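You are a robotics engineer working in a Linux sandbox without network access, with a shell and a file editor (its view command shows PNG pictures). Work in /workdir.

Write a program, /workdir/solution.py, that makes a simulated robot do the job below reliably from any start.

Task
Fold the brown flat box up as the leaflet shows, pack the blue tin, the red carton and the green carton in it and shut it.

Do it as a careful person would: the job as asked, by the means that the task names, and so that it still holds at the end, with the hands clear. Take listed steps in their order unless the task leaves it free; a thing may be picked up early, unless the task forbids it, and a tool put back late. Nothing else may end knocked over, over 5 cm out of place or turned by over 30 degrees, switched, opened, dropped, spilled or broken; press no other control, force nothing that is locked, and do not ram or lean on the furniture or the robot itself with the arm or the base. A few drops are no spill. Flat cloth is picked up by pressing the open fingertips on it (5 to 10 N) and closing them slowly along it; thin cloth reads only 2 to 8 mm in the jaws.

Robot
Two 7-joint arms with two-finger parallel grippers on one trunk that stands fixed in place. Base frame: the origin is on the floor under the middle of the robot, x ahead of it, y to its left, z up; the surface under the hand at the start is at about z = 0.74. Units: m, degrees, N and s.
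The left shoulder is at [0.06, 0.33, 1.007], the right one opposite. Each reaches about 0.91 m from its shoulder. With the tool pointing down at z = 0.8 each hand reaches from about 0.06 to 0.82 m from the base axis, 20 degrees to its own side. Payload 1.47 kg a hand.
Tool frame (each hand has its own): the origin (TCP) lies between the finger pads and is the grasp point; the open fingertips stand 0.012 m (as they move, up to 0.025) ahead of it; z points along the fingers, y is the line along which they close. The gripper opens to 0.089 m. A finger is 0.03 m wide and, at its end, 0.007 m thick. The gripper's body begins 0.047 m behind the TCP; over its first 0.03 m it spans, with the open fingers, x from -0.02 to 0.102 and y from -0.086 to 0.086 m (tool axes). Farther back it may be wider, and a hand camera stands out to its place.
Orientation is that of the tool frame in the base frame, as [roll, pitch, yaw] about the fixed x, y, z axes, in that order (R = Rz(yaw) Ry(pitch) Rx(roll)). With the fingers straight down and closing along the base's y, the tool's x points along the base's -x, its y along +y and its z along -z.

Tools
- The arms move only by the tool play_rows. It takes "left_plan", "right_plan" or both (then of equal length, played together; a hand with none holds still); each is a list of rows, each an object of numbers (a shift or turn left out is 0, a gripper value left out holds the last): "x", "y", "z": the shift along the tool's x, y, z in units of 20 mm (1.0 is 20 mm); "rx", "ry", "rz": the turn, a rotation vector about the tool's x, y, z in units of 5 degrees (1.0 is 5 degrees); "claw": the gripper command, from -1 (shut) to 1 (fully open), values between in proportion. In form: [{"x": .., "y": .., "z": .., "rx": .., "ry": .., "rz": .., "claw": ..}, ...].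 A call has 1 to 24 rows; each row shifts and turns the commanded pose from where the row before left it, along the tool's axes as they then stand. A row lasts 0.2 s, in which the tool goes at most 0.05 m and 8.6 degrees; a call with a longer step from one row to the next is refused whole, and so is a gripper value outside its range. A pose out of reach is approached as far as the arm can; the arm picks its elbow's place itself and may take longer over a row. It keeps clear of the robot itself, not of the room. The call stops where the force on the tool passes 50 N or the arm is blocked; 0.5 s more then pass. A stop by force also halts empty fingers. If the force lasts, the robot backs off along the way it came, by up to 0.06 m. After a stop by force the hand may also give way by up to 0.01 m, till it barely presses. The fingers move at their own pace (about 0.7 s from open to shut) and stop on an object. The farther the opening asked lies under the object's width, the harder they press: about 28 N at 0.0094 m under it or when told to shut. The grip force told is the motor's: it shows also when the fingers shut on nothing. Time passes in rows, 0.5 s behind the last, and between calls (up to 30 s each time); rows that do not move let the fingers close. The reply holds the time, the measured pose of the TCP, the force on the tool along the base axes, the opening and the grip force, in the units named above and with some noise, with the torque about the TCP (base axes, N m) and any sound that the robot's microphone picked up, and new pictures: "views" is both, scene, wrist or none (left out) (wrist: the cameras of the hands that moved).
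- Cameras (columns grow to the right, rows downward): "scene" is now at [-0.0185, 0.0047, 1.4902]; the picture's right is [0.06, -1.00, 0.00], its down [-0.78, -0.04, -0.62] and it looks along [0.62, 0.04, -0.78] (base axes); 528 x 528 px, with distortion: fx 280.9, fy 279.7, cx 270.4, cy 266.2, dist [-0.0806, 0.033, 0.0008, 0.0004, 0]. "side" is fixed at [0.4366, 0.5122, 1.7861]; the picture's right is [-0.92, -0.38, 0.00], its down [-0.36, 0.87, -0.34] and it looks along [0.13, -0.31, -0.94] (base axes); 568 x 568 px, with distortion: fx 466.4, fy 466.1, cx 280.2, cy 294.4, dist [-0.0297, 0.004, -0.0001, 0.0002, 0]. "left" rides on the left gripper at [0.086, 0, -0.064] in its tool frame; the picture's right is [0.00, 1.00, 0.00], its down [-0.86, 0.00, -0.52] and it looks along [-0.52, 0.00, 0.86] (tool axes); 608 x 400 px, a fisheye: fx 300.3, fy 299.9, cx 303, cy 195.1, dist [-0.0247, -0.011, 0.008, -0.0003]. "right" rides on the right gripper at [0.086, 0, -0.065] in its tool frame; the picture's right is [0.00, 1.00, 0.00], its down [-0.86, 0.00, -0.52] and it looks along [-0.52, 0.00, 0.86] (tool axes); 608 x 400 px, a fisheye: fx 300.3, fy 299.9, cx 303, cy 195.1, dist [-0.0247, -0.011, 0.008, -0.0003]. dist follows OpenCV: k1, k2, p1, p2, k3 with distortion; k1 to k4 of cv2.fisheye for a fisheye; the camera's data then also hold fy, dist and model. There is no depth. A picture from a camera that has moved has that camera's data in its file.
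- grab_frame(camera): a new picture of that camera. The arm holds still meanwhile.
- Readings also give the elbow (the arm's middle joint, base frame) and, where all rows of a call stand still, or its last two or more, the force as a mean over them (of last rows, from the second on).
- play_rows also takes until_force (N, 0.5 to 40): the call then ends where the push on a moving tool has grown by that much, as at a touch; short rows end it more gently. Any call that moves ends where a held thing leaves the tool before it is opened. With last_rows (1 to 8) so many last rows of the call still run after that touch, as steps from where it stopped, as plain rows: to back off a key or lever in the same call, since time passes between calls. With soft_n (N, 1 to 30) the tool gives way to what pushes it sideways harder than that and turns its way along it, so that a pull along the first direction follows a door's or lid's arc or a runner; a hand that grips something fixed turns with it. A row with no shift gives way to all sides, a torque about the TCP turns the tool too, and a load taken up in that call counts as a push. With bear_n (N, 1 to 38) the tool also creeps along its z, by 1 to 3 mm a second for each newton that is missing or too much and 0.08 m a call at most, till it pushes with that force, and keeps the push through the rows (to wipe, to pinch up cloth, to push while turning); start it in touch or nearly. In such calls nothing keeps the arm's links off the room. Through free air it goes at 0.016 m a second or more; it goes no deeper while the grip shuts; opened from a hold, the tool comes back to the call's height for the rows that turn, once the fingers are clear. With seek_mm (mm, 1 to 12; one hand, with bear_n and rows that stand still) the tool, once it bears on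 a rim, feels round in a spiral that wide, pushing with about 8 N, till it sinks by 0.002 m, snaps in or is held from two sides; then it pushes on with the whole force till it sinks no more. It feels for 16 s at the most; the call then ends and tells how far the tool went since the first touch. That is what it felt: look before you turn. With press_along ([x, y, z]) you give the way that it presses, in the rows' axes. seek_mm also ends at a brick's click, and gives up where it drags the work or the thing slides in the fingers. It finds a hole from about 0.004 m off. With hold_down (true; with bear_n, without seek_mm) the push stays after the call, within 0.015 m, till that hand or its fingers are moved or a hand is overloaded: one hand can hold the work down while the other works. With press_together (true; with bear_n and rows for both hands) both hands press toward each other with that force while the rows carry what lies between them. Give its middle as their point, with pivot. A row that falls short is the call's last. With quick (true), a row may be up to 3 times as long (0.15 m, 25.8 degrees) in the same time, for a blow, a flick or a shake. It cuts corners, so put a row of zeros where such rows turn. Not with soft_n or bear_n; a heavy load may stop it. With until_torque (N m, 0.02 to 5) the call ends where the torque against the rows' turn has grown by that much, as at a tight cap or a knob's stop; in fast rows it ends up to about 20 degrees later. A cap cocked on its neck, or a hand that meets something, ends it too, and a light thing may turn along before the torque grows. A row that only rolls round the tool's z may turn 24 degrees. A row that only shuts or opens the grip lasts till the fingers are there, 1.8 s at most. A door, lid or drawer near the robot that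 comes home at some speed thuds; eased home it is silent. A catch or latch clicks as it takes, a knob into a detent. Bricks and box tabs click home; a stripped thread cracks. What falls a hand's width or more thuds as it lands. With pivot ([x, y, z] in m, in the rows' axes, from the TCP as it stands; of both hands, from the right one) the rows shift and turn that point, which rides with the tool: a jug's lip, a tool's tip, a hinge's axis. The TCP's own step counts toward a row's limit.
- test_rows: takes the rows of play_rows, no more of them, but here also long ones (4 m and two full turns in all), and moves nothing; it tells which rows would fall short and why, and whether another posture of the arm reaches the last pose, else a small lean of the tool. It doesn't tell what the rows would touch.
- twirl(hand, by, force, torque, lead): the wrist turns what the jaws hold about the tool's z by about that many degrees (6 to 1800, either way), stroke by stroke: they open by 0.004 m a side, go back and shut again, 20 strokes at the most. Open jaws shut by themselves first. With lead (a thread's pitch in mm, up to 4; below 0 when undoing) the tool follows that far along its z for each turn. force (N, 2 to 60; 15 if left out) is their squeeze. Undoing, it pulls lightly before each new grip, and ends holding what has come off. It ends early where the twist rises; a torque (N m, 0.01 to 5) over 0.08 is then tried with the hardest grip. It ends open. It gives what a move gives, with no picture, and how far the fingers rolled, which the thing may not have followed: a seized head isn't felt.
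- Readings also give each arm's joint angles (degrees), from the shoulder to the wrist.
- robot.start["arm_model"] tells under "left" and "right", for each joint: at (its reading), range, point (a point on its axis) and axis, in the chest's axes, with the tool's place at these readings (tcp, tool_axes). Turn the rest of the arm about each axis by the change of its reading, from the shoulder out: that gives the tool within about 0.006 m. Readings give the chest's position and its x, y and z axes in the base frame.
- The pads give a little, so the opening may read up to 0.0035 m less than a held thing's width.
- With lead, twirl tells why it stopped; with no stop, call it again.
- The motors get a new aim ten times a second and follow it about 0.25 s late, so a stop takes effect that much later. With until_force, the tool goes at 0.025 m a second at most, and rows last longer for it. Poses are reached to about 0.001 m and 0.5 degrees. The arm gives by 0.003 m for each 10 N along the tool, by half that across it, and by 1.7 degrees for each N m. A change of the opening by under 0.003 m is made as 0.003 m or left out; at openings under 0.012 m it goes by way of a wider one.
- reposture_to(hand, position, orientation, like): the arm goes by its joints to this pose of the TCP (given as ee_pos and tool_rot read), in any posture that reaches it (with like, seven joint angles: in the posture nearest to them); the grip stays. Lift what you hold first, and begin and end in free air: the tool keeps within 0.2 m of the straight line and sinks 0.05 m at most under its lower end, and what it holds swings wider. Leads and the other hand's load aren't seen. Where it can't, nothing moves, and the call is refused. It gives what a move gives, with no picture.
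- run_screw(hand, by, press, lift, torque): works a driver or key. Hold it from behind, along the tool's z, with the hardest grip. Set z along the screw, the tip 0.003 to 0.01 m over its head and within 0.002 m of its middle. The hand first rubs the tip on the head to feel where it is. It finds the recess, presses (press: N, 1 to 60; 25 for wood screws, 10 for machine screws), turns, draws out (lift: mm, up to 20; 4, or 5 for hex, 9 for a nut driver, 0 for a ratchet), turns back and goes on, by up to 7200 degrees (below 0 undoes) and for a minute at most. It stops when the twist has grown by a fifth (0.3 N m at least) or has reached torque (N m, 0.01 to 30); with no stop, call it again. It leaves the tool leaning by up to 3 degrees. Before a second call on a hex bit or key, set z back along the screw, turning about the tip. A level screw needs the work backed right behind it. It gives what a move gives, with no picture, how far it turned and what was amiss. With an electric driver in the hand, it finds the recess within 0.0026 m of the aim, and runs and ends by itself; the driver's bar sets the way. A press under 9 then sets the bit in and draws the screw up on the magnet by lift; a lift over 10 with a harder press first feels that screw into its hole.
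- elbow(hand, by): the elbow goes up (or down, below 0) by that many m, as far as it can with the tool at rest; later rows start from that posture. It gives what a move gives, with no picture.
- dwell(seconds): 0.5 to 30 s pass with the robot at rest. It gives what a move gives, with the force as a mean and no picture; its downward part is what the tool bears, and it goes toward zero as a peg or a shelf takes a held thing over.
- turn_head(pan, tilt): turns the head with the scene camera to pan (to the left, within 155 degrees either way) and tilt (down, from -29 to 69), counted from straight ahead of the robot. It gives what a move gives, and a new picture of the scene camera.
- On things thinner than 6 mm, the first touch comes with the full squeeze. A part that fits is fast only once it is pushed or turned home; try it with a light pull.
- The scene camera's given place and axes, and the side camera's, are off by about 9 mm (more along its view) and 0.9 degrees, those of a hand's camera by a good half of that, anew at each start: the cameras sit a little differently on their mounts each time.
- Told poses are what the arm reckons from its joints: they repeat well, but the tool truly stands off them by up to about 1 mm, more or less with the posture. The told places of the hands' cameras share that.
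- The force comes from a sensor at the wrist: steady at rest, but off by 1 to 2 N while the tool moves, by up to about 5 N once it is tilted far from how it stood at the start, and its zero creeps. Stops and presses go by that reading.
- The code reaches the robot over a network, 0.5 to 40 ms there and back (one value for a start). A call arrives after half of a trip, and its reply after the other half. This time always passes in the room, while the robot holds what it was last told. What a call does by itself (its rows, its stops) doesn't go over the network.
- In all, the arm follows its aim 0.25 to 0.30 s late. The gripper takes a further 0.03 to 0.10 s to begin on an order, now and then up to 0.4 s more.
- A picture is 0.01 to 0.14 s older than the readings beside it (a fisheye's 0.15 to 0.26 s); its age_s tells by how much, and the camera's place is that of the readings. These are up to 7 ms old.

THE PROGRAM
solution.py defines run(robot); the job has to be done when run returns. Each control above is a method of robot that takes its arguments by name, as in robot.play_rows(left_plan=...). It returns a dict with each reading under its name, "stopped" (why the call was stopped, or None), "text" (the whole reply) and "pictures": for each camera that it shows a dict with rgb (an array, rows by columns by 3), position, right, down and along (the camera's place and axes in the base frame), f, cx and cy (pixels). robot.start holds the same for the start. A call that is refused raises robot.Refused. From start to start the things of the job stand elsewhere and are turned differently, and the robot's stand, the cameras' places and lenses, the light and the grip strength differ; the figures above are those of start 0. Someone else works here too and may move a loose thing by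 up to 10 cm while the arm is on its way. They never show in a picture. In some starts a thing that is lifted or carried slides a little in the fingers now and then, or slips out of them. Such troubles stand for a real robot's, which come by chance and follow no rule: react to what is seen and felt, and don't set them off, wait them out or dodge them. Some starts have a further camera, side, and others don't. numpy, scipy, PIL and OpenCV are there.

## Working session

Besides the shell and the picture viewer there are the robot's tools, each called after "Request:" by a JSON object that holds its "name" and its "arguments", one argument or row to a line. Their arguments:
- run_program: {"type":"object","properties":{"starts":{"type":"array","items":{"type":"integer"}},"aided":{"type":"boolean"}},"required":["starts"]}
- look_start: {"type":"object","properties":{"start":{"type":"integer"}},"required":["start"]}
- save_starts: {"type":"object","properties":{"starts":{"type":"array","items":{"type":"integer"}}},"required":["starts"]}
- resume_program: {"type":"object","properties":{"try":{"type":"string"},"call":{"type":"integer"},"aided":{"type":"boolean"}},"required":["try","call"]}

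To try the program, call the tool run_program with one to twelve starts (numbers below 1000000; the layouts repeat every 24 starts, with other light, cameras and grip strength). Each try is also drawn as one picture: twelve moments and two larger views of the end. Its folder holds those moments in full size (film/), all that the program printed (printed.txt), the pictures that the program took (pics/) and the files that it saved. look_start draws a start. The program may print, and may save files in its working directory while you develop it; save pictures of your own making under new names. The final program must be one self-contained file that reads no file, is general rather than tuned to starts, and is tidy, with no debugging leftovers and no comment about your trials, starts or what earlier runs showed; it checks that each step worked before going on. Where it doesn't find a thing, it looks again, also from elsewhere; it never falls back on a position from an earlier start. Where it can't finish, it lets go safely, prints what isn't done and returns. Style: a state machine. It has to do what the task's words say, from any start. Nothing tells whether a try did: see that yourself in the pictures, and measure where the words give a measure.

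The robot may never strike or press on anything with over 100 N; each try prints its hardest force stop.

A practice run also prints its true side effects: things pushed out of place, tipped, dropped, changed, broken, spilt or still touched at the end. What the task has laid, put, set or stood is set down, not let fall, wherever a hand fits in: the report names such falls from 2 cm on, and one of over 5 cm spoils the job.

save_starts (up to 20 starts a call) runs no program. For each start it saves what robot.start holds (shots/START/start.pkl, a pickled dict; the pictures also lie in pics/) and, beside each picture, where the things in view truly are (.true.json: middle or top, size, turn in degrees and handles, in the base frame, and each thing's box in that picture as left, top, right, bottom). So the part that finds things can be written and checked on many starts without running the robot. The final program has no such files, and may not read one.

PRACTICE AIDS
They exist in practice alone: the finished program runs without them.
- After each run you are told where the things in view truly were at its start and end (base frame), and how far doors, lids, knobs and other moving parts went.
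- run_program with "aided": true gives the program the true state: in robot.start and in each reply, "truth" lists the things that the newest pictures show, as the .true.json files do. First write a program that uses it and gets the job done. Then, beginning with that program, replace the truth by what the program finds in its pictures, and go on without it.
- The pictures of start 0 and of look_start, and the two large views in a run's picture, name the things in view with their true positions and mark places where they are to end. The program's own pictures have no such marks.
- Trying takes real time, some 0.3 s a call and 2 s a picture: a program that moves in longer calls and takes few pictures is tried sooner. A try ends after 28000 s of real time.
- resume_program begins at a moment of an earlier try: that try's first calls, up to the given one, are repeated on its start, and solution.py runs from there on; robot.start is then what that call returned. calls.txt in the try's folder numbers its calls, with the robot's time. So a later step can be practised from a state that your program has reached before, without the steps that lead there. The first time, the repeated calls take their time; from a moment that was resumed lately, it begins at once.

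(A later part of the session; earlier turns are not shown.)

```bash
cd /workdir && cat src/a_base.py src/b_motion.py src/c_box.py dev/debug.py B L
```

```text
"""Folds a flat mailer box, packs three goods in it and shuts it.

Lengths are in mm, angles in degrees and forces in N. Poses are 4 x 4 matrices.
The box's own frame has its origin on the table under the middle of the floor
panel, y toward the lid and x toward the side that lies far from the robot.
"""
import cv2
import numpy as np
from scipy.spatial.transform import Rotation

X, Y, Z = np.eye(3)


# ---------------------------------------------------------------- geometry

def sin(angle):
    return np.sin(np.radians(angle))


def cos(angle):
    return np.cos(np.radians(angle))


def wrap(angle):
    return (angle + 180) % 360 - 180


def heading(vector):
    return np.degrees(np.arctan2(vector[1], vector[0]))


def level(angle):
    """The level unit vector with that heading."""
    return np.array([cos(angle), sin(angle), 0.0])


def frame(axes=np.eye(3), origin=(0, 0, 0)):
    pose = np.eye(4)
    pose[:3, :3], pose[:3, 3] = axes, origin
    return pose


def shift(*vector):
    return frame(origin=np.ravel(vector))


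def turn(axis, angle, about=(0, 0, 0)):
    axes = Rotation.from_rotvec(np.radians(angle) * np.asarray(axis, float)).as_matrix()
    return frame(axes, about - axes @ about)


def carry(pose, points):
    return np.asarray(points, float) @ pose[:3, :3].T + pose[:3, 3]


def difference(start, end):
    """The shift and the rotation vector from one pose to another, in the first one's axes."""
    step = np.linalg.inv(start) @ end
    return step[:3, 3], np.degrees(Rotation.from_matrix(step[:3, :3]).as_rotvec())


def pointing(camera, lean=0, toward=0):
    """A hand that points down, its camera on one heading and its body leaning toward another."""
    down = frame(np.column_stack([level(camera), level(camera - 90), -Z]))
    return turn(level(toward + 90), lean) @ down


def tip_ahead(opening):
    """How far the fingertips stand ahead of the TCP."""
    return np.sqrt(55 ** 2 - (opening / 2 - 9) ** 2) - 29.9


TIP = tip_ahead(0)
FINGER = 15           # half a finger's width
OPEN = 89


def place(point, attitude, spot=(0, 0, TIP)):
    """The pose with that attitude which brings a spot of the hand to a point."""
    axes = attitude[:3, :3]
    return frame(axes, np.asarray(point, float) - axes @ spot)


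# ------------------------------------------------------------------ motion

class Trouble(Exception):
    """A step did not go as it should."""


class Hand:
    """One arm: its readings, the pose that it was last sent to, and its moves."""

    def __init__(self, body, side):
        self.body, self.side = body, side
        chest = np.array(body.reading["chest position"])
        self.shoulder = 1000 * (chest + body.reading["arm_model"][side]["point"][0])
        self.aim = self.pose

    def read(self, name):
        return self.body.reading[f"{self.side}_{name}"]

    @property
    def pose(self):
        axes = Rotation.from_euler("xyz", self.read("tool_rot"), degrees=True).as_matrix()
        return frame(axes, 1000 * np.array(self.read("ee_pos")))

    @property
    def force(self):
        return np.array(self.read("contact_force"))

    @property
    def opening(self):
        return 1000 * self.read("grip_width")

    def rows(self, path, step, spin):
        rows, last = [], self.aim
        for goal in path:
            move, twist = difference(last, goal)
            count = max(1, int(np.ceil(max(np.linalg.norm(move) / step,
                                           np.linalg.norm(twist) / spin))))
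            back = Rotation.from_rotvec(-np.radians(twist) / count).as_matrix()
            for _ in range(count):
                values = np.r_[move / count / 20, twist / count / 5]
                rows.append(dict(zip(("x", "y", "z", "rx", "ry", "rz"), values.tolist())))
                move = back @ move
            last = goal
        return rows

    def move(self, path, step=45, spin=8.4, openings=(), **options):
        """Goes through the poses, by at most a step and a spin a row. True if a force ended it.

        The jaws set out for each opening as the pose of the same number is reached.
        """
        rows = self.rows(path, step, spin)
        for count, opening in enumerate(openings, 1):
            if opening is not None:
                row = rows[len(self.rows(path[:count], step, spin)) - 1]
                row["claw"] = float(np.clip(2 * opening / OPEN - 1, -1, 1))
        for first in range(0, len(rows), 24):
            stopped = self.body.call("play_rows", **{f"{self.side}_plan": rows[first:first + 24]},
                                     **options)["stopped"]
            if stopped:
                self.aim = self.pose
                if "until_force" in options:
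                    return True
                raise Trouble(f"the {self.side} hand was stopped: {stopped}")
        self.aim = path[-1]
        move, twist = difference(self.pose, self.aim)
        slack = np.linalg.norm(self.force)
        if np.linalg.norm(move) > 8 + slack or np.linalg.norm(twist) > 3 + slack / 5:
            self.aim = self.pose
            raise Trouble(f"the {self.side} hand fell short of a pose")
        return False

    def grip(self, opening):
        self.move([self.aim], openings=[opening])

    def settle(self, goal):
        """Takes out what is left between the free hand and its goal."""
        self.aim = self.pose
        self.move([goal], step=10)

    def split(self, pose):
        """A pose's lean as a rotation vector, and its camera's heading counted from the arm's."""
        tilt = np.cross(-Z, pose[:3, 2])
        tilt *= np.arctan2(np.linalg.norm(tilt), -pose[2, 2]) / max(np.linalg.norm(tilt), 1e-9)
        camera = heading(Rotation.from_rotvec(-tilt).apply(pose[:3, 0]))
        return tilt, camera, wrap(camera - heading(pose[:3, 3] - 240 * pose[:3, 2] - self.shoulder))

    def way(self, start, goal):
        """Poses from one to another that turn the wrist the way in which it doesn't wind up."""
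        (tilt0, camera0, wrist0), (tilt1, camera1, wrist1) = self.split(start), self.split(goal)
        joint = self.read("joint angles")[6] * (1 if self.side == "left" else -1)
        if abs(joint) > 100:
            wrist0 = joint + wrap(wrist0 - joint)
        roll = wrist1 - wrist0 + wrap(camera1 - camera0 - wrist1 + wrist0)
        count = int(np.ceil(max(np.linalg.norm(goal[:3, 3] - start[:3, 3]) / 42, 1,
                                np.hypot(roll, np.degrees(np.linalg.norm(tilt1 - tilt0))) / 7.8)))
        path = []
        for part in np.arange(1, count + 1) / count:
            lean = Rotation.from_rotvec(tilt0 + part * (tilt1 - tilt0)).as_matrix()
            path.append(frame(lean @ pointing(camera0 + part * roll)[:3, :3],
                              start[:3, 3] + part * (goal[:3, 3] - start[:3, 3])))
        return path

    def travel(self, goal, height, via=(), opening=None):
        """Up to a height, across by way of some points, and down to the goal."""
        self.aim = self.pose
        start, over = (shift(0, 0, max(0, height - pose[2, 3])) @ pose for pose in (self.aim, goal))
        path = self.way(start, over)
        if len(via):
            corners = np.array([start[:3, 3], *via, over[:3, 3]])
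            run = np.r_[0, np.cumsum(np.linalg.norm(np.diff(corners, axis=0), axis=1))]
            for pose, along in zip(path, np.linspace(0, run[-1], len(path) + 1)[1:]):
                pose[:3, 3] = [np.interp(along, run, axis) for axis in corners.T]
        self.move([start, *path, goal], openings=[None, opening])


class Body:
    """The robot: its two hands and its latest readings."""

    def __init__(self, robot):
        self.robot = robot
        self.reading = dict(robot.start)
        self.left, self.right = Hand(self, "left"), Hand(self, "right")

    def call(self, name, **arguments):
        reply = getattr(self.robot, name)(**arguments)
        self.reading.update(reply)
        return reply

    def wait(self, seconds):
        self.call("dwell", seconds=seconds)



# ----------------------------------------------------------------- the box

CARD = 3.0            # thickness
WALL = 48.0           # a wall's height, from hinge to edge
HINGE_X, HINGE_Y = 101.5, 81.6
EAR_Y, WING_X = 78.2, 97.2
TOP_Y, INNER_Y, INNER_END = -129.5, -136.4, -183.5
LID_Y, FLAP_Y, FLAP_END = 129.7, 282.7, 322.7
NEAR, FAR, FRONT, BACK = -1, 1, -1, 1
SIDE = {NEAR: "near", FAR: "far"}
END = {FRONT: "front", BACK: "back"}


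def mirrored(half):
    return half + [(-x, y) for x, y in half[::-1]]


def list_panels():
    """Each panel's parent, a point on its hinge, the hinge's axis and its outline when flat."""
    panels = {
        "floor": (None, (0, 0), X, mirrored([(HINGE_X, -HINGE_Y), (HINGE_X, HINGE_Y)])),
        "front wall": ("floor", (0, -HINGE_Y), -X, mirrored([(102, TOP_Y), (102, -HINGE_Y)])),
        "wall top": ("front wall", (0, TOP_Y), -X, mirrored([(97.5, INNER_Y), (97.5, TOP_Y)])),
        "inner wall": ("wall top", (0, INNER_Y), -X, mirrored(
            [(41, INNER_END), (42, INNER_END - 3), (73, INNER_END - 3), (74, INNER_END),
             (97, INNER_END), (97, INNER_Y)])),
        "back wall": ("floor", (0, HINGE_Y), X, mirrored([(101.5, HINGE_Y), (101.5, LID_Y)])),
        "lid": ("back wall", (0, LID_Y), X, mirrored([(WING_X, LID_Y), (WING_X, FLAP_Y)])),
        "flap": ("lid", (0, FLAP_Y), X, mirrored([(92, FLAP_Y), (81, FLAP_END)])),
    }
    for s, side in SIDE.items():
        def sided(outline):
            return [(s * x, y) for x, y in outline][::s]
        rim = HINGE_X + WALL
        panels[f"{side} side"] = ("floor", (s * HINGE_X, 0), -s * Y, sided(
            [(HINGE_X, -EAR_Y), (rim, -EAR_Y), (rim, EAR_Y), (HINGE_X, EAR_Y)]))
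        for e, reach in ((FRONT, 137), (BACK, 132)):
            ear = [(103.5, EAR_Y), (148, EAR_Y), (148, reach - 19), (138, reach), (103.5, reach)]
            panels[f"{side} {END[e]} ear"] = (f"{side} side", (0, e * EAR_Y), e * X,
                                              sided([(x, e * y) for x, y in ear][::e]))
        panels[f"{side} wing"] = ("lid", (s * WING_X, 0), -s * Y, sided(
            [(WING_X, 135), (108, 139), (119, 148), (129, 162), (137.2, 179), (137.2, 261),
             (WING_X, 275)]))
    return panels


PANELS = list_panels()


def folding(name, angles):
    """The pose that takes a panel from the flat blank to where these folds put it."""
    parent, point, axis, _ = PANELS[name]
    if parent is None:
        return np.eye(4)
    return folding(parent, angles) @ turn(axis, angles.get(name, 0), (*point, CARD / 2))

# ---- development only
import time, sys
np.set_printoptions(precision=1, suppress=True, linewidth=220)
_T0=time.time(); _LOG=open('log.txt','w')
def log(*a):
    _LOG.write(' '.join(str(x) for x in a)+'\n'); _LOG.flush()
SHORT={'left side':'LS','right side':'RS','left front ear':'LFE','right front ear':'RFE','left back ear':'LBE','right back ear':'RBE','front wall':'FW','wall top':'WT','inner wall':'IW','back wall':'BW','lid':'LID','left lid wing':'LW','right lid wing':'RW','lid flap':'FL'}
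class D: box=np.eye(4); T={}; ang={}; n=0
def true_box():
    T=D.T; P=[];Q=[]
    for k,p in (('left side',(-101.5,0)),('right side',(101.5,0)),('front wall',(0,-81.6)),('back wall',(0,81.6))):
        if 'brown flat box '+k in T: P.append(p); Q.append(np.array(T['brown flat box '+k]['pivot'][:2])*1000)
    b=T['brown flat box']; P.append((0,0)); Q.append(np.array(b['centre'][:2])*1000)
    P=np.array(P,float);Q=np.array(Q); p=P-P.mean(0); q=Q-Q.mean(0)
    yaw=np.degrees(np.arctan2((p[:,0]*q[:,1]-p[:,1]*q[:,0]).sum(),(p*q).sum())) if len(P)>2 else b['yaw']
    R=turn(Z,yaw); return shift(*(Q.mean(0)-R[:2,:2]@P.mean(0)),740)@R
def note_truth(r):
    if 'truth' not in r: return ''
    D.T={t['name']:t for t in r['truth']}; out=''
    if 'brown flat box lid' in D.T and 'brown flat box back wall' not in D.T:
        p=carry(np.linalg.inv(D.box),1000*np.array(D.T['brown flat box lid']['pivot']))
        c=carry(np.linalg.inv(D.box),1000*np.array(D.T['brown flat box lid']['centre']))
        D.hidden=heading((c-p)[1:])-D.T['brown flat box lid']['now']
        if abs(D.hidden-D.ang.get('BW',0))>1.4: D.ang['BW']=round(D.hidden,1); out+=f" BW~{D.hidden:.0f}"
    for k,v in SHORT.items():
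        t=D.T.get('brown flat box '+k)
        if t and abs(t['now']-D.ang.get(v,0))>0.9: D.ang[v]=t['now']; out+=f" {v}={t['now']:.0f}"
    if 'brown flat box' in D.T:
        d=np.linalg.inv(D.box)@true_box(); b=D.T['brown flat box']
        out+=f" box{d[:2,3]} {heading(d[:,0]):.1f}"+(f" tilt{b['tilt']}" if b['tilt'] else '')+(f" z{b['centre'][2]}" if b['centre'][2]>.7425 else '')
    return out
_call=Body.call
def _logged(self,name,**a):
    r=_call(self,name,**a); D.n+=1
    s=f"{D.n} {sys._getframe(2).f_code.co_name[:6]}/{sys._getframe(3).f_code.co_name[:8]} t{self.reading['time']:.0f}"
    if name=='grab_frame': s+=' pic '+a['camera']
    else:
        I=np.linalg.inv(D.box)
        for h in (self.left,self.right):
            F=I[:3,:3]@h.force
            if h.side+'_plan' in a or np.linalg.norm(F)>2.5 or name=='dwell':
                s+=f" {h.side[0].upper() if h.side+'_plan' in a else h.side[0]}{carry(I@h.pose,(0,0,tip_ahead(h.opening)))} F{F}"+(f" w{h.opening:.1f}" if h.opening>.8 else '')
    extra=[l for l in r['text'].split('\n') if l and not l.startswith(('time','left_','right_','chest','head','stopped','left joints','right joints')) and name!='grab_frame']
    log(s.replace('  ',' ').replace('[ ','['),('TOUCH' if 'until_force' in a else r['stopped']) if r.get('stopped') else '',extra or '','|'+note_truth(r))
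    return r
Body.call=_logged

_init=Body.__init__
def _init2(self,robot):
    robot.start.setdefault('arm_model',{'left':{'point':[[0.06,0.33,0]]},'right':{'point':[[0.06,-0.33,0]]}})
    robot.start.setdefault('chest position',[0,0,1.007])
    _init(self,robot)
Body.__init__=_init2
#!/bin/bash
cd /workdir; cat src/a_base.py src/b_motion.py src/c_box.py dev/debug.py dev/$1.py > solution.py && python3 -c "import solution" && rm -f log.txt; date
#!/bin/bash
# show the logs of the newest run (all its starts); args: run prefix (or -), grep pattern
N=$1; if [ -z "$N" ] || [ "$N" = - ]; then N=$(ls /workdir/runs | tail -1 | cut -d_ -f1); fi
for D in /workdir/runs/${N}*; do [ -d $D ] || continue; echo "## $D"; F=$(find $D -name log.txt); [ -n "$F" ] && grep -E "${2:-.}" $F | cut -c1-250; done
```

```bash
cd /workdir && cat dev/e2.py
```

```text
def lid_frame(back, lid=0):
    return shift(0, HINGE_Y, 1.5) @ turn(X, back) @ shift(0, WALL, 0) @ turn(X, lid)

def axes(x, z):
    return frame(np.column_stack([x, np.cross(z, x), z]))

class Job:
    def __init__(self, robot):
        self.body = Body(robot); self.L, self.R = self.body.left, self.body.right
        note_truth(robot.start); self.locate()
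        self.table = 740
    def locate(self):
        self.box = D.box = true_box(); log('box', self.box[:3,3], round(heading(self.box[:,0]),1))
    def at(self, point, attitude, spot=(0, 0, TIP)):
        return self.box @ place(point, attitude, spot)
    def pic(self, c):
        if c == 'all': self.body.call('play_rows', left_plan=[{}], right_plan=[{}], views='both')
        else: self.body.call('grab_frame', camera=c)
    def park(self, hand, point, camera):
        hand.travel(self.at(point, pointing(camera)), self.table + 120)
    def hold(self, hand, spot, attitude, force, brace=(0, 0), z=3):
        hand.travel(self.at((*spot, z + 12), attitude), self.table + 120, opening=0)
        if not hand.move([self.at((*spot, z - 7), attitude)], step=3, until_force=3):
            raise Trouble('no floor')
        self.body.call('play_rows', **{hand.side + '_plan': [{}] * 4}, bear_n=force, hold_down=True, press_along=(-hand.pose[2, :3]).tolist())
    def let_go(self, hand):
        hand.aim = hand.pose
        hand.move([shift(0, 0, 25) @ hand.pose], step=8)
    def raise_panel(self, hand, out, hinge, length, along, camera, squeeze, first, top):
        att = pointing(camera); out = level(out)
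        spot = (-FINGER * np.sign(level(camera) @ out), 0, TIP)
        def at(d, z): return self.at(out * (hinge + d) + along + z * Z, att, spot)
        hand.travel(at(length + 5, 6), self.table + 110, opening=0)
        zero = hand.force[2]
        for z in (-2, -4, -6):
            hand.move([at(length + 5, z)], step=4)
            if hand.force[2] - zero > 1: break
        z0 = hand.pose[2, 3] - TIP - self.table + 0.3
        def arc(a): return at((length - squeeze) * cos(a), z0 + (length - squeeze / 2) * sin(a))
        hand.move([arc(0)], step=4)
        hand.move([arc(a) for a in np.linspace(0, first, 12)[1:]])
        z = 0.8 + (length - squeeze / 2) * sin(first)
        hand.move([at(length * cos(first) + 8, z), at(length + 5, z), at(length + 5, 3)], step=max(8, length / 8))
        def push(a): return at(length * cos(a) + 1.5 * sin(a) - 2 * cos(a), np.clip(length * sin(a) - 10, 3, top))
        hand.move([push(a) for a in range(10, 91, 5)], step=20)
    def fold_side(self, hand, s, y0, y1):
        att, spot = pointing(180), (FINGER * s, 0, TIP)
        self.raise_panel(hand, 90 - 90 * s, HINGE_X, WALL, y0 * Y, 180, 11, 55, 36)
        def at(x, y, z): return self.at((s * x, y, z), att, spot)
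        def over(a): return at(HINGE_X + 38 * cos(a) + 1.5 * sin(a), y1, 1.5 + 38 * sin(a) - 1.5 * cos(a))
        hand.move([at(103, y1, 36)] + [over(a) for a in (100, 110, 120, 130, 139)], step=15)
        self.body.wait(6)
        hand.move([over(a) for a in (120, 105, 90)] + [at(125, y1, 38)])
    def drag(self, hand, target):
        grip = place((-HINGE_X, 0, 20), pointing(90))
        hand.travel(self.box @ shift(-4, 0, 0) @ grip, self.table + 110, opening=45)
        hand.grip(0)
        self.locate()
        hand.move([target @ np.linalg.inv(self.box) @ hand.aim], step=15, spin=4)
        hand.grip(40)
        self.locate()
    def fold_ear(self, hand, s, e, camera, lean, top=145):
        att = turn(Y, 5 * s) @ pointing(camera, lean, 90 * e)
        def at(a, back=0):
            d = np.array([-s * sin(a), e * cos(a), 0]); n = np.array([s * cos(a), e * sin(a), 0])
            m = np.clip(3 * n @ att[:3, :3], -1, 1)
            return self.at(np.array([s * 104, e * 78.2, 20]) + 38 * d + (1.5 + back) * n, att, (-15 * m[0], -11 * m[1], TIP - 5))
        hand.travel(at(0, 24), self.table + 90, opening=0)
        hand.move([at(a) for a in (0, 15, 30, 45, 60, 75, 90, 105, 120, 135, top - 8, top)])
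        self.body.wait(5)
        hand.move([at(a) for a in (145, 130, 110, 90, 70)])
    def need(self, **k):
        for n, (lo, hi) in k.items():
            if not lo <= D.ang.get(n, 0) <= hi: raise Trouble(f'{n} is {D.ang.get(n, 0)}')
    def raise_front(self, hand):
        self.raise_panel(hand, -90, HINGE_Y, 102, 0 * X, -90, 8, 42, 82)
        def at(y, z): return self.at((0, y, z), pointing(-90), (-FINGER, 0, TIP))
        hand.move([at(-120, 82), at(-175, 90)], step=15)
        self.need(FW=(30, 60))
    def bend_front(self, hand):
        def at(f, b, tip):
            return self.box @ folding('wall top', {'front wall': f, 'wall top': b}) @ place((0, tip, 1.5), axes(X, Y))
        hand.travel(at(40, 0, -196), self.table + 110, opening=30)
        hand.move([at(40, 0, -127)], step=20)
        hand.grip(0)
        hand.move([at(40 - b * 0.34, b, -127) for b in range(8, 49, 8)])
        hand.move([at(28, 36, -127)])
        hand.grip(12)
        hand.move([at(28, 36, -154)], step=15)
        hand.grip(0)
        hand.move([at(40 - b * 0.34, b, -154) for b in range(44, 81, 9)])
        hand.move([at(40 - b * 0.34, b, -154) for b in range(88, 113, 8)])
        self.body.wait(5)
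        hand.move([at((112 - b) * 0.8, b, -154) for b in range(104, 63, -8)])
        hand.grip(30)
        hand.move([at(40, 64, -200)], step=15)
    def roll_front(self, hand):
        L = self.L
        def jaws(*k):
            span = np.subtract(k[2:], k[:2]); w = np.linalg.norm(span)
            return self.at((0, *k[:2]), pointing(0, heading(span), -90), (0, w / 2, tip_ahead(w))), w
        hand.travel(jaws(-170, 25, -126, 101)[0], self.table + 100, opening=88)
        hand.move([jaws(-125, 20, -81, 96)[0]], step=10)
        hand.move([jaws(-82, 27, -38, 103)[0]], step=6)
        keys = np.array([(-82, 27, -38, 103), (-82, 27, -49, 78)])
        path, ws = zip(*[jaws(*k) for k in np.linspace(*keys, 8)[1:]])
        def go(goal, w=None):
            for _ in range(3):
                try: return hand.move([goal], step=5, spin=5, openings=[w])
                except Trouble as e: log('again')
        hand.move(list(path), step=2, spin=3, openings=ws)
        for k in [(-82, 22, -47, 58), (-82, 20, -48, 40), (-82.5, 20, -56, 28), (-83, 19, -65, 20)]:
            goal, w = jaws(*k)
            go(shift(0, 0, -4) @ goal)
            go(hand.aim, w)
            log('   goal', carry(np.linalg.inv(self.box) @ goal, (0, 0, tip_ahead(w))), round(w))
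        go(jaws(-83, 17, -70, 17)[0])
        go(hand.aim, 0)
        self.pic('left')
        go(hand.aim, 25)
        self.need(WT=(70, 110), IW=(70,110))
        hand.grip(0)
    def raise_back(self, hand):
        self.raise_panel(hand, 90, HINGE_Y, 241, 0 * X, 90, 5, 50, 227)
        def at(y, z): return self.at((0, y, z), pointing(90), (-FINGER, 0, TIP))
        hand.move([at(50, 222)], step=15)
        self.body.wait(4)
        hand.move([at(82, 227), at(150, 215), at(215, 185), at(290, 160)], step=20)
    def fold_wing(self, hand, s):
        b0, l0 = D.ang.get('BW', 0), D.ang.get('LID', 0)
        def at(phi, back=0):
            k = np.clip((phi - 70) / 55, 0, 1); m = np.clip(phi / 60, 0, 1); tau = 6 + 29 * k
            w = s * X * cos(phi) + Z * sin(phi); z = -(Y * cos(tau) + w * sin(tau))
            lid = lid_frame(b0 + m * (max(b0, 52) - b0), l0)
            return self.box @ lid @ place(s * 97.2 * X + (27 + 5 * k) * w + (122 - 8 * k + back) * Y, axes(Y * sin(tau) - w * cos(tau), z))
        hand.travel(at(0, 50), self.table + 250, opening=60)
        hand.move([at(0)], step=15)
        hand.grip(0)
        hand.move([at(p) for p in range(7, 71, 7)])
        hand.move([at(p) for p in range(75, 137, 5)])
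        self.body.wait(6)
        hand.move([at(p) for p in range(128, 75, -7)])
        hand.grip(30)
        hand.move([at(79, 60)], step=15)
    def fold_flap(self, hand):
        b0, l0 = D.ang.get('BW', 0), D.ang.get('LID', 0)
        def at(phi, b, back=0):
            f = Y * cos(phi) + Z * sin(phi)
            return self.box @ lid_frame(b, l0) @ place(153 * Y + (16 + back) * f + 55 * X, axes(X, -f))
        hand.travel(at(0, b0, 45), self.table + 250, opening=60)
        hand.move([at(0, b0)], step=15)
        hand.grip(0)
        def low(phi): return max(10 - l0, b0 - phi / 2)
        hand.move([at(p, low(p)) for p in range(7, 92, 7)])
        hand.move([at(p, low(p)) for p in range(95, 144, 6)])
        self.body.wait(6)
        hand.move([at(p, low(143) + (143 - p) * 0.3) for p in range(136, 83, -7)])
        hand.grip(30)
        hand.move([at(87, low(143) + 17, 60)], step=15)
    def pack(self, hand, name, xy):
        t = D.G[name]; w, h = 1000 * t['size'][1], 1000 * t['size'][2]
        cam = wrap(2 * t['yaw']) / 2
        top = np.array(t['centre']) * 1000 + Z * h / 2
        pick = place(top - 11 * Z, pointing(cam), (0, 0, tip_ahead(w)))
        hand.travel(shift(0, 0, 25) @ pick, self.table + 100, opening=w + 16)
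        hand.move([pick], step=10)
        hand.grip(w - 7)
        put = self.at((*xy, 3 + h - 11), pointing(0), (0, 0, tip_ahead(w)))
        hand.travel(shift(0, 0, 5) @ put, self.table + 85)
        hand.move([shift(0, 0, -3) @ put], step=3, until_force=2)
        hand.grip(w + 5)
        hand.move([shift(0, 0, 60) @ put], step=20)
    def shut(self, L, R):
        R.grip(0)
        att = pointing(-90, 35, -90); edge = (-FINGER, 0, TIP)
        R.travel(self.at((0, -69, 72), att, edge), self.table + 120)
        R.move([self.at((0, -69, 52), att, edge)], step=3, until_force=3)
        R.move([shift(0, 0, -4) @ R.aim])
        att = pointing(90, 25, 90)
        def at(y, z): return self.at((0, y, z), att, edge)
        L.travel(at(300, 35), self.table + 230, opening=0)
        L.move([at(200, 100), at(83, 140)], step=15)
        def arc(t, u): return at(HINGE_Y - u * sin(t) + 1.5 * cos(t), 49.5 + u * cos(t) + 1.5 * sin(t))
        L.move([arc(t, 90) for t in range(5, 31, 5)])
        L.move([arc(t, 90) for t in range(35, 61, 5)])
        self.pic('right')
        L.move([arc(t, 90) for t in range(63, 73, 3)])
        L.move([arc(t, 90) for t in range(75, 82, 3)])
        L.move([arc(t, 90) for t in (84,)])
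        self.pic('right')
        R.move([self.box @ shift(0, -30, 25) @ np.linalg.inv(self.box) @ R.aim], step=10)
        L.move([arc(t, 90) for t in (87, 90)])
        L.move([shift(0, 0, -6) @ L.aim], step=2)
        self.body.wait(8)
        self.let_go(L)
        self.body.wait(5)
        self.pic('right'); self.pic('left')


STEPS = """
j.hold(L, (30, 15), pointing(-45, 25, 45), 32, (2, 0))
j.fold_side(R, -1, 10, -35); j.let_go(L); j.park(L, (60, 220, 130), 0)
j.drag(R, shift(440, 210, 740) @ turn(Z, 4))
j.hold(R, (-25, -25), pointing(-85, 20, 230), 32, (-2, 0))
j.fold_side(L, 1, -25, 35); j.locate(); j.need(RS=(70, 90))
j.fold_ear(L, 1, 1, 90, 15); j.fold_ear(L, -1, 1, 0, 33)
j.park(L, (0, 160, 120), 60); j.let_go(R); j.park(R, (-100, -170, 120), 0); j.locate()
j.hold(L, (0, 45), pointing(-30, 25, 90), 26, (0, 2))
j.fold_ear(R, 1, -1, -90, 15); j.fold_ear(R, -1, -1, -90, 15); j.locate()
j.raise_front(R)
j.bend_front(R)
j.roll_front(R)
j.let_go(L); j.park(L, (0, 260, 120), 60); j.locate(); R.move([shift(440, 105, 740) @ np.linalg.inv(j.box) @ R.aim], step=15, spin=4); j.locate()
j.pic('scene'); j.raise_back(L)
j.fold_wing(L, -1)
j.fold_wing(L, 1)
j.fold_flap(L); j.park(L, (0, 300, 230), 60)
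R.grip(30); R.move([shift(0, 0, 70) @ R.aim]); j.locate()
j.pack(R, 'blue tin', (0, 36)); j.pack(R, 'red carton', (-36, -31)); j.pack(R, 'green carton', (52, -31)); j.locate()
j.shut(L, R)
""".strip().split('\n')
FIRST = 10
def run(robot):
    j = Job(robot); L, R = j.L, j.R
    for h in (L, R):
        if h.force[2] > 10: j.body.call('play_rows', **{h.side + '_plan': [{}] * 3}, bear_n=24, hold_down=True, press_along=(-h.pose[2, :3]).tolist())
    D.G = {'blue tin': dict(centre=[0.43, -0.228, 0.7555], size=[0.124, 0.056, 0.019], yaw=-11), 'red carton': dict(centre=[0.449, -0.146, 0.756], size=[0.096, 0.046, 0.02], yaw=-16), 'green carton': dict(centre=[0.467, -0.07, 0.755], size=[0.062, 0.042, 0.018], yaw=-16)}
    try:
        for i, s in list(enumerate(STEPS))[FIRST:]:
            log('== step', i, s[:40]); exec(s)
            if np.linalg.norm(true_box()[:2, 3] - j.box[:2, 3]) > 25: raise Trouble('box moved')
    except Exception as e:
        log('TROUBLE', repr(e), L.read('joint angles'), R.read('joint angles'))
    log(D.ang, round(time.time() - _T0))
```

```bash
cd /workdir && cat dev/e3.py | sed -n '150,260p'; echo ------; grep -n "def " runs/021_start16/solution.py | tail -22
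```

```text
        def at(a, k, out=0):
            lid = lid_frame(b0 * k, l0 * k)
            return self.at(carry(lid, (s * (WING_X + out + 31 * cos(a) + 1.5 * sin(a)), 85, 31 * sin(a) - 1.5 * cos(a))), att, spot)
        hand.travel(at(78, 1, 12), self.table + 150, opening=0)
        hand.move([at(90, 1), at(105, 0.7), at(120, 0.3), at(135, 0), at(148, 0, -2), at(160, 0, -3)], step=8)
        self.body.wait(5)
        hand.move([at(135, 0), at(110, 0.5), at(90, 1), at(78, 1, 8)], step=15)
    def fold_flap(self, hand):
        b0, l0 = D.ang.get('BW', 0), D.ang.get('LID', 0)
        def at(phi, b, back=0):
            f = Y * cos(phi) + Z * sin(phi)
            return self.box @ lid_frame(b, l0) @ place(153 * Y + (16 + back) * f + 55 * X, axes(X, -f))
        hand.travel(at(0, b0, 45), self.table + 250, opening=60)
        hand.move([at(0, b0)], step=15)
        hand.grip(0)
        def low(phi): return max(10 - l0, b0 - phi / 2)
        hand.move([at(p, low(p)) for p in range(7, 92, 7)])
        hand.move([at(p, low(p)) for p in range(95, 144, 6)])
        self.body.wait(6)
        hand.move([at(p, low(143) + (143 - p) * 0.3) for p in range(136, 83, -7)])
        hand.grip(30)
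        hand.move([at(87, low(143) + 17, 60)], step=15)
    def pack(self, hand, name, xy):
        t = D.G[name]; w, h = 1000 * t['size'][1], 1000 * t['size'][2]
        cam = wrap(2 * t['yaw']) / 2
        top = np.array(t['centre']) * 1000 + Z * h / 2
        pick = place(top - 11 * Z, pointing(cam), (0, 0, tip_ahead(w)))
        hand.travel(shift(0, 0, 25) @ pick, self.table + 100, opening=w + 16)
        hand.move([pick], step=10)
        hand.grip(w - 7)
        put = self.at((*xy, 3 + h - 11), pointing(0), (0, 0, tip_ahead(w)))
        hand.travel(shift(0, 0, 5) @ put, self.table + 85)
        hand.move([shift(0, 0, -3) @ put], step=3, until_force=2)
        hand.grip(w + 5)
        hand.move([shift(0, 0, 60) @ put], step=20)
    def sweep(self, hand):
        def at(y, z, lean): return self.at((0, y, z), pointing(90, lean, 90), (-FINGER, 0, TIP))
        def arc(a, r, lean): return at(HINGE_Y + r * cos(a), 1.5 + r * sin(a), lean)
        hand.travel(at(305, 26, 40), self.table + 200, opening=0)
        hand.move([at(270, 26, 40), arc(12, 176, 40), arc(25, 174, 40), arc(40, 170, 35)], step=15)
        hand.move([arc(55, 165, 30), arc(70, 160, 25), arc(85, 150, 25)], step=15)
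        hand.move([arc(88, 110, 25)], step=15)
        hand.move([arc(86, 75, 25)], step=15)
        hand.move([at(84, 44, 25)], step=10)
        self.body.wait(6)
        hand.move([at(100, 44, 30), at(135, 45, 35), at(200, 80, 35)], step=15)
    def finish(self, L, R):
        edge = (-FINGER, 0, TIP)
        def at(y, z, lean=25): return self.at((0, y, z), pointing(90, lean, 90), edge)
        def arc(t, u): return at(HINGE_Y - u * sin(t) + 1.5 * cos(t), 49.5 + u * cos(t) + 1.5 * sin(t))
        R.move([shift(0, 0, 3) @ R.aim, self.at((0, -69, 58), pointing(-90, 8, -90), edge)], step=5, spin=5)
        for t in (70, 75):
            if L.move([arc(t, 85)], until_force=10): raise Trouble('jam')
        self.pic('all')
        R.move([self.box @ shift(0, -40, 25) @ np.linalg.inv(self.box) @ R.aim], step=10)
        for t in (80, 84, 87): L.move([arc(t, 85)])
        self.body.wait(8)
        L.move([at(0, 70)], step=5)
        L.move([at(0, 100)], step=15)
        self.body.wait(2)
        self.body.wait(10)
        L.travel(self.at((-150, 200, 120), pointing(90, 10, 120)), self.table + 120)
        self.body.wait(20)
        self.pic('all')
    def shut(self, L, R):
        R.grip(0)
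        att = pointing(-90, 35, -90); edge = (-FINGER, 0, TIP)
        R.travel(self.at((0, -69, 72), att, edge), self.table + 120)
        R.move([self.at((0, -69, 52), att, edge)], step=3, until_force=3)
        R.move([shift(0, 0, -4) @ R.aim])
        def at(y, z, lean=25): return self.at((0, y, z), pointing(90, lean, 90), edge)
        L.move([at(140, 110, 35), at(110, 125, 30), at(83, 130)], step=15); self.pic('all')
        def arc(t, u): return at(HINGE_Y - u * sin(t) + 1.5 * cos(t), 49.5 + u * cos(t) + 1.5 * sin(t))
        L.move([arc(t, 85) for t in range(5, 31, 5)])
        for t in (40, 50, 60, 70, 75, 80, 84):
            if L.move([arc(t, 85)], until_force=10): raise Trouble('jam')
        self.pic('all')
        R.move([self.box @ shift(0, -30, 25) @ np.linalg.inv(self.box) @ R.aim], step=10)
        L.move([arc(t, 85) for t in (87, 90)])
        L.move([shift(0, 0, -6) @ L.aim], step=2)
        self.body.wait(8)
        self.let_go(L)
        self.body.wait(5)
        self.pic('all')


STEPS = """
j.finish(L, R)
""".strip().split('\n')
FIRST = 0
def run(robot):
    j = Job(robot); L, R = j.L, j.R
    for h in (L, R):
        if 0: j.body.call('play_rows', **{h.side + '_plan': [{}] * 3}, bear_n=24, hold_down=True, press_along=(-h.pose[2, :3]).tolist())
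    D.G = {'blue tin': dict(centre=[0.43, -0.228, 0.7555], size=[0.124, 0.056, 0.019], yaw=-11), 'red carton': dict(centre=[0.449, -0.146, 0.756], size=[0.096, 0.046, 0.02], yaw=-16), 'green carton': dict(centre=[0.467, -0.07, 0.755], size=[0.062, 0.042, 0.018], yaw=-16)}
    try:
        for i, s in list(enumerate(STEPS))[FIRST:]:
            log('== step', i, s[:40]); exec(s)
            if np.linalg.norm(true_box()[:2, 3] - j.box[:2, 3]) > 25: raise Trouble('box moved')
    except Exception as e:
        log('TROUBLE', repr(e), L.read('joint angles'), R.read('joint angles'))
    log(D.ang, round(time.time() - _T0))
------
387:    def fold_ear(self, hand, s, e, camera, lean):
389:        def at(a, back=0):
397:    def need(self, **k):
400:    def raise_front(self, hand):
402:        def at(y, z): return self.at((0, y, z), pointing(-90), (-FINGER, 0, TIP))
405:    def bend_front(self, hand):
406:        def at(f, b, back=0):
418:    def roll_front(self, hand):
421:        def jaws(*k):
430:        def go(goal, w=None):
452:    def raise_back(self, hand):
454:        def at(y, z): return self.at((0, y, z), pointing(90), (-FINGER, 0, TIP))
458:    def fold_wing(self, hand, s):
460:        def at(phi, back=0):
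474:    def fold_flap(self, hand):
476:        def at(phi, b, back=0):
482:        def low(phi): return max(10 - l0, b0 - phi / 2)
489:    def pack(self, hand, name, xy):
502:    def shut(self, L, R):
509:        def at(y, z): return self.at((0, y, z), att, edge)
512:        def arc(t, u): return at(HINGE_Y - u * sin(t) + 1.5 * cos(t), 49.5 + u * cos(t) + 1.5 * sin(t))
552:def run(robot):
```

```bash
cd /workdir && sed -n '405,451p' runs/021_start16/solution.py; echo -----; sed -n '140,150p' dev/e3.py; echo ----; grep -n -A28 "def latch\|def press_" runs/025_start16/solution.py | head -60; grep -n -A14 "^STEPS" runs/025_start16/solution.py; ./L 021 | cut -c1-200; ./L 025 | cut -c1-200
```

```text
    def bend_front(self, hand):
        def at(f, b, back=0):
            iw = min(0.87 * b, 100)
            return self.box @ folding('inner wall', {'front wall': f, 'wall top': b - iw, 'inner wall': iw}) @ place((0, -156 - back, 1.5), axes(X, Y))
        hand.travel(at(40, 0, 40), self.table + 110, opening=50)
        hand.move([at(40, 0)], step=15)
        hand.grip(0)
        hand.move([at(40 - b * 0.34, b) for b in range(8, 61, 10)])
        hand.move([at(40 - b * 0.34, b) for b in range(70, 121, 10)])
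        self.body.wait(5)
        hand.move([at((120 - b) * 0.8, b) for b in range(112, 63, -8)])
        hand.grip(30)
        hand.move([at(44, 64, 45)], step=15)
    def roll_front(self, hand):
        L = self.L
        self.body.call('play_rows', left_plan=[{}] * 5, bear_n=24, hold_down=True, press_along=(-L.pose[2, :3]).tolist())
        def jaws(*k):
            span = np.subtract(k[2:], k[:2]); w = np.linalg.norm(span)
            return self.at((0, *k[:2]), pointing(0, heading(span), -90), (0, w / 2, tip_ahead(w))), w
        hand.travel(jaws(-170, 25, -126, 101)[0], self.table + 100, opening=88)
        hand.move([jaws(-125, 20, -81, 96)[0]], step=10)
        hand.move([jaws(-82, 27, -38, 103)[0]], step=6)
        keys = np.array([(-82, 27, -38, 103), (-82, 27, -49, 78)])
        path, ws = zip(*[jaws(*k) for k in np.linspace(*keys, 8)[1:]])
        hand.move(list(path), step=2, spin=3, openings=ws)
        def go(goal, w=None):
            for _ in range(3):
                try: return hand.move([goal], step=5, spin=5, openings=[w])
                except Trouble as e: log('again')
        for k in [(-82, 22, -50, 58), (-82, 20, -54, 40), (-82.5, 20, -60, 28), (-83, 19, -67, 20)]:
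            goal, w = jaws(*k)
            go(shift(0, 0, -4) @ goal)
            go(hand.aim, w)
            log('   goal', carry(np.linalg.inv(self.box) @ goal, (0, 0, tip_ahead(w))), round(w))
        self.let_go(self.L)
        go(jaws(-83, 17, -70, 17)[0])
        go(hand.aim, 0)
        go(shift(0, 0, -6) @ hand.aim)
        self.pic('left')
        go(hand.aim, 18)
        go(jaws(-83, 8, -73, 8)[0])
        go(hand.aim, 0)
        go(shift(0, 0, -4) @ hand.aim)
        go(hand.aim, 18)
        go(shift(0, 0, 4) @ hand.aim)
        self.need(WT=(70, 110), IW=(70,110))
        hand.grip(0)
-----
        hand.grip(0)
        hand.move([at(p) for p in range(7, 71, 7)])
        hand.move([at(p) for p in range(75, 137, 5)])
        self.body.wait(6)
        hand.move([at(p) for p in range(128, 75, -7)])
        hand.grip(30)
        hand.move([at(79, 60)], step=15)
    def flatten_wing(self, hand, s):
        b0, l0 = D.ang.get('BW', 0), D.ang.get('LID', 0)
        att, spot = pointing(0), (-FINGER * s, 0, TIP)
        def at(a, k, out=0):
----
521:STEPS = """
522-R.grip(13); j.locate()
523-L.travel(j.at((-70, -76, 66), pointing(135, 30, 135)), j.table + 100)
524-L.move([j.at((-70, -76, 56), pointing(135, 30, 135))], step=5)
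525-j.body.call('play_rows', left_plan=[{}] * 4, bear_n=12, hold_down=True, press_along=(-L.pose[2, :3]).tolist())
526-j.body.call('play_rows', left_plan=[{}] * 4, bear_n=28, hold_down=True, press_along=(-L.pose[2, :3]).tolist())
527-R.grip(0)
528-j.body.wait(3)
529-R.grip(14)
530-j.body.wait(2)
531-j.let_go(L); j.pic('left')
532-R.grip(30); j.body.wait(2); j.pic('left')
533-""".strip().split('\n')
534-FIRST = 0
535-def run(robot):
## /workdir/runs/021_start16
box [440.4 210.6 740. ] 4.1
== step 11 j.roll_front(R)
1 <modul/run t199 L[-1.1 45.5 6.3] F[-0.6 0.2 23.9]   | box[-0.  0.] 0.0
2 travel/roll_fro t202 l[-1.2 45.4 6.3] F[-0.7 0.4 23.8] R[-0.1 -147.6  63.1] F[0.3 0.1 -0.2] w87.5   | box[-0.  0.] 0.0
3 roll_f/<module> t204 l[-1.2 45.4 6.3] F[-0.4 0. 23.8] R[ 0.2 -103.1  58.2] F[0.3 -0.4 -0.6] w87.5   | box[-0.  0.] 0.0
4 roll_f/<module> t206 l[-1.1 45.5 6.3] F[-0.6 0.3 23.9] R[1.2 -64.1 65.8] F[-1.2 -6.3 1.2] w88.9   | LFE=86 RFE=86 FW=79 box[-0.  0.] 0.0
5 roll_f/<module> t209 l[-1.1 45.6 6.3] F[-0.6 0.4 24.1] R[1.1 -67.2 52.8] F[0.8 -4.9 0.2] w58.8   | LFE=88 RFE=88 FW=86 box[-0.  0.] 0.0
6 go/roll_fro t210 l[-1.1 45.6 6.3] F[-0.4 0.5 23.6] R[0.1 -65.4 42.7] F[0.2 0.2 5.1] w59.8   | FW=83 WT=4 IW=81 box[-0.  0.] 0.0
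7 go/roll_fro t211 l[-1.1 45.6 6.3] F[-0.3 0.6 23.5] R[0.4 -66.8 42.3] F[-2.5 -4.2 9. ] w53.2   | WT=2 IW=86 box[ 0.2 -0. ] 0.0
   goal [ -0. -66.  40.] 48
8 go/roll_fro t213 l[-1.1 45.6 6.3] F[-0.4 0.7 23.8] R[0.9 -63.4 38.7] F[0.7 -1.6 1.5] w48.6 stopped in row 3 (right hand): the held thing left the tool; the commanded pose is now the measured one  | 
again
9 go/roll_fro t214 l[-1.1 45.6 6.3] F[-0.3 0.4 23.5] R[0.7 -62.  35.8] F[0.2 4.1 10.8] w50.0   | LS=81 RS=81 LFE=99 RFE=99 FW=91 IW=93 box[ 0.2 -0. ] 0.0
10 go/roll_fro t215 l[-1.2 45.4 6.3] F[-0.1 0.3 23.4] R[1. -67.8 30.3] F[-1.4 -3.4 8.7] w36.7   | LS=84 RS=84 LFE=89 RFE=89 FW=88 WT=8 IW=114 box[ 0.2 -0. ] 0.0
   goal [ -0. -68.  30.] 34
11 go/roll_fro t217 l[-1.2 45.4 6.3] F[-0.3 0.2 23.6] R[0.7 -66.8 27.2] F[1. 1.4 1.8] w34.7 stopped in row 4 (right hand): the held thing left the tool; the commanded pose is now the measured one  | F
again
12 go/roll_fro t218 l[-1.2 45.4 6.3] F[-0.2 0.1 23.5] R[0.5 -69.  25.3] F[-0.3 2.2 8.4] w35.3   | WT=12 IW=122 box[ 0.2 -0.2] 0.0
13 go/roll_fro t219 l[-1.2 45.4 6.3] F[-0.2 0.3 23.5] R[0.5 -68.7 24.6] F[0.3 3.3 8.2] w29.7   | LS=85 RS=85 WT=16 IW=123 box[ 0.2 -0.2] 0.0
   goal [ -0.  -71.2  24. ] 24
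14 go/roll_fro t220 l[-1.1 45.4 6.3] F[-0.2 -0.1 24. ] R[0.9 -70.4 21.9] F[0.3 4.4 9.1] w24.8   | LS=86 RS=86 WT=26 box[ 0.2 -0.2] 0.0
15 go/roll_fro t221 l[-1.2 45.4 6.3] F[-0.3 0.1 23.7] R[0.8 -72.5 18.9] F[1.9 0.8 0. ] w20.6 stopped in row 1 (right hand): the held thing left the tool; the commanded pose is now the measured one  | 
again
16 go/roll_fro t222 l[-1.2 45.4 6.3] F[-0.3 0.1 23.7] R[0.8 -72.9 18.9] F[0.8 1.6 3.7] w19.9   | WT=34 box[ 0.2 -0.2] 0.0
   goal [ -0.  -75.   19.5] 16
17 let_go/roll_fro t223 L[-6.7 45.3 27.9] F[-0.3 0. -0.2] r[0.9 -73.2 18.5] F[0.1 0.7 4. ] w19.6   | LS=87 RS=87 WT=36 box[-0.  -0.2] 0.0
18 go/roll_fro t224 R[0.1 -75.7 18.3] F[-1.1 0.5 2.4] w18.5   | WT=38 IW=124 box[-0.5 -2. ] 0.1
19 go/roll_fro t226 R[1.2 -77.2 18.4] F[-0.3 -1.4 2.7] w11.5   | FW=91 WT=51 box[ 0.6 -0.2] 0.1
20 go/roll_fro t227 R[1.9 -77.1 17.4] F[-1.4 -3.6 10.3] w9.1   | WT=57 IW=122 box[1.3 1.3] -0.2
21 roll_f/<module> t227 pic left   | box[1.3 1.3] -0.2
22 go/roll_fro t228 R[1.6 -77.  17.6] F[0. 0.7 1.2] w18.9   | WT=46 IW=117 box[ 1.  -3.3] 0.0
23 go/roll_fro t229 R[1.6 -77.7 10. ] F[1.2 -0.7 3.8] w19.2   | IW=120 box[ 1.3 -4.5] -0.0
24 go/roll_fro t230 R[-0.1 -77.9  8. ] F[-0.1 0. -0.1] w9.1   | WT=58 IW=122 box[-0.4  0.4] -0.0 tilt1
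25 go/roll_fro t231 R[1.2 -76.9  8.2] F[-1.5 -1.5 6. ] w9.1   | box[0.7 1.4] -0.0 tilt1
26 go/roll_fro t233 R[1.4 -76.6  8.3] F[0.1 1. 1.5] w18.9   | WT=49 IW=117 box[ 0.8 -3.1] 0.0
27 go/roll_fro t233 R[-0. -78.2  8.5] F[0.4 0.1 0.6] w18.9   | box[-0.1 -4.6] -0.2
TROUBLE Trouble('WT is 49.4') [42.2, 5.4, -41.7, 146.9, 50.6, 38.6, -67.5] [82.7, 48.2, -41.2, 92.5, 37.5, 54.0, 24.1]
{'LS': 86.9, 'RS': 86.9, 'LFE': 89.3, 'RFE': 89.3, 'LBE': 82.0, 'RBE': 80.8, 'FW': 90.6, 'WT': 49.4, 'IW': 117.0} 89
## /workdir/runs/025_start16
box [440.6 206.  740. ] 3.9
== step 0 R.grip(13); j.locate()
1 grip/<module> t234 R[0.5 -72.6  8.1] F[0.1 -0. -0.1] w14.7   | IW=122 box[-0.2  3. ] 0.0
box [440.2 209.  740. ] 3.9
== step 1 L.travel(j.at((-70, -76, 66), pointing(1
2 travel/<module> t240 L[-71.1 -76.6 78.7] F[0.2 0.2 -0.3]   | WT=51 box[0.2 0.2] -0.0
3 travel/<module> t240 L[-70.7 -75.8 65.8] F[0.  0.1 -0.1]   | box[0.2 0.2] -0.0
== step 2 L.move([j.at((-70, -76, 56), pointing(13
4 <modul/run t242 L[-70.6 -76.6 56.9] F[-0.7 0.9 3.3]   | box[0.2 0.2] -0.0
== step 3 j.body.call('play_rows', left_plan=[{}] 
5 run/<module> t243 L[-70.2 -77.2 55.9] F[-1.9 2.2 12.2]   | WT=53 IW=120 box[0.2 0.2] -0.0 tilt1
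== step 4 j.body.call('play_rows', left_plan=[{}] 
6 run/<module> t244 L[-70.1 -77.5 53.3] F[-4.4 6.4 26.8] r[0.8 -76.7  7.6] F[0.5 -2.9 0. ] w14.0   | WT=70 IW=105 BW=-2 box[ 0.2 -0. ] -0.0 tilt1 z0.743
== step 5 R.grip(0)
7 grip/<module> t246 l[-69.7 -76.6 53. ] F[-3.9 7.8 26.5] R[1. -77.8  7.9] F[-1. -4.8 0.6] w9.5   | IW=110 box[-0.2  0.6] 0.3 tilt1 z0.743
== step 6 j.body.wait(3)
8 <modul/run t249 l[-69.3 -76.8 52.9] F[-3.9 8.1 27.5] r[1.4 -78.  7.9] F[-0.3 -4.7 0.1] w9.5   | box[0.  0.4] 0.8 tilt1 z0.743
== step 7 R.grip(14)
9 grip/<module> t251 l[-68.7 -78.6 49.6] F[-2.  5.4 26.3] R[1.6 -79.6  7.6] F[-0.6 -3.2 0.2] w14.7  ['heard: click, click'] | LS=89 RS=89 WT=81 IW=98 box[-0.2 -0.2] 0.9 tilt6 z0.75
== step 8 j.body.wait(2)
10 <modul/run t253 l[-68.3 -78.8 49.3] F[-1.2 5.4 26.6] r[1.9 -79.8  7.7] F[-0. -3.  0.2] w14.7   | box[-0.3 -0.8] 1.1 tilt6 z0.749
== step 9 j.let_go(L); j.pic('left')
11 let_go/<module> t254 L[-70.5 -76.9 62.9] F[0.3 0.1 -0.3]   | BW=-0 box[-2.5 -1.6] 2.6
TROUBLE Trouble('the left hand fell short of a pose') [40.4, -7.4, 5.0, 156.9, 110.6, -1.9, 73.0] [82.3, 48.1, -41.0, 92.8, 37.6, 53.7, 23.3]
{'LS': 88.8, 'RS': 88.8, 'RFE': 89.6, 'LBE': 81.7, 'RBE': 80.6, 'FW': 89.8, 'WT': 80.9, 'IW': 98.1, 'BW': -0.0} 50
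```

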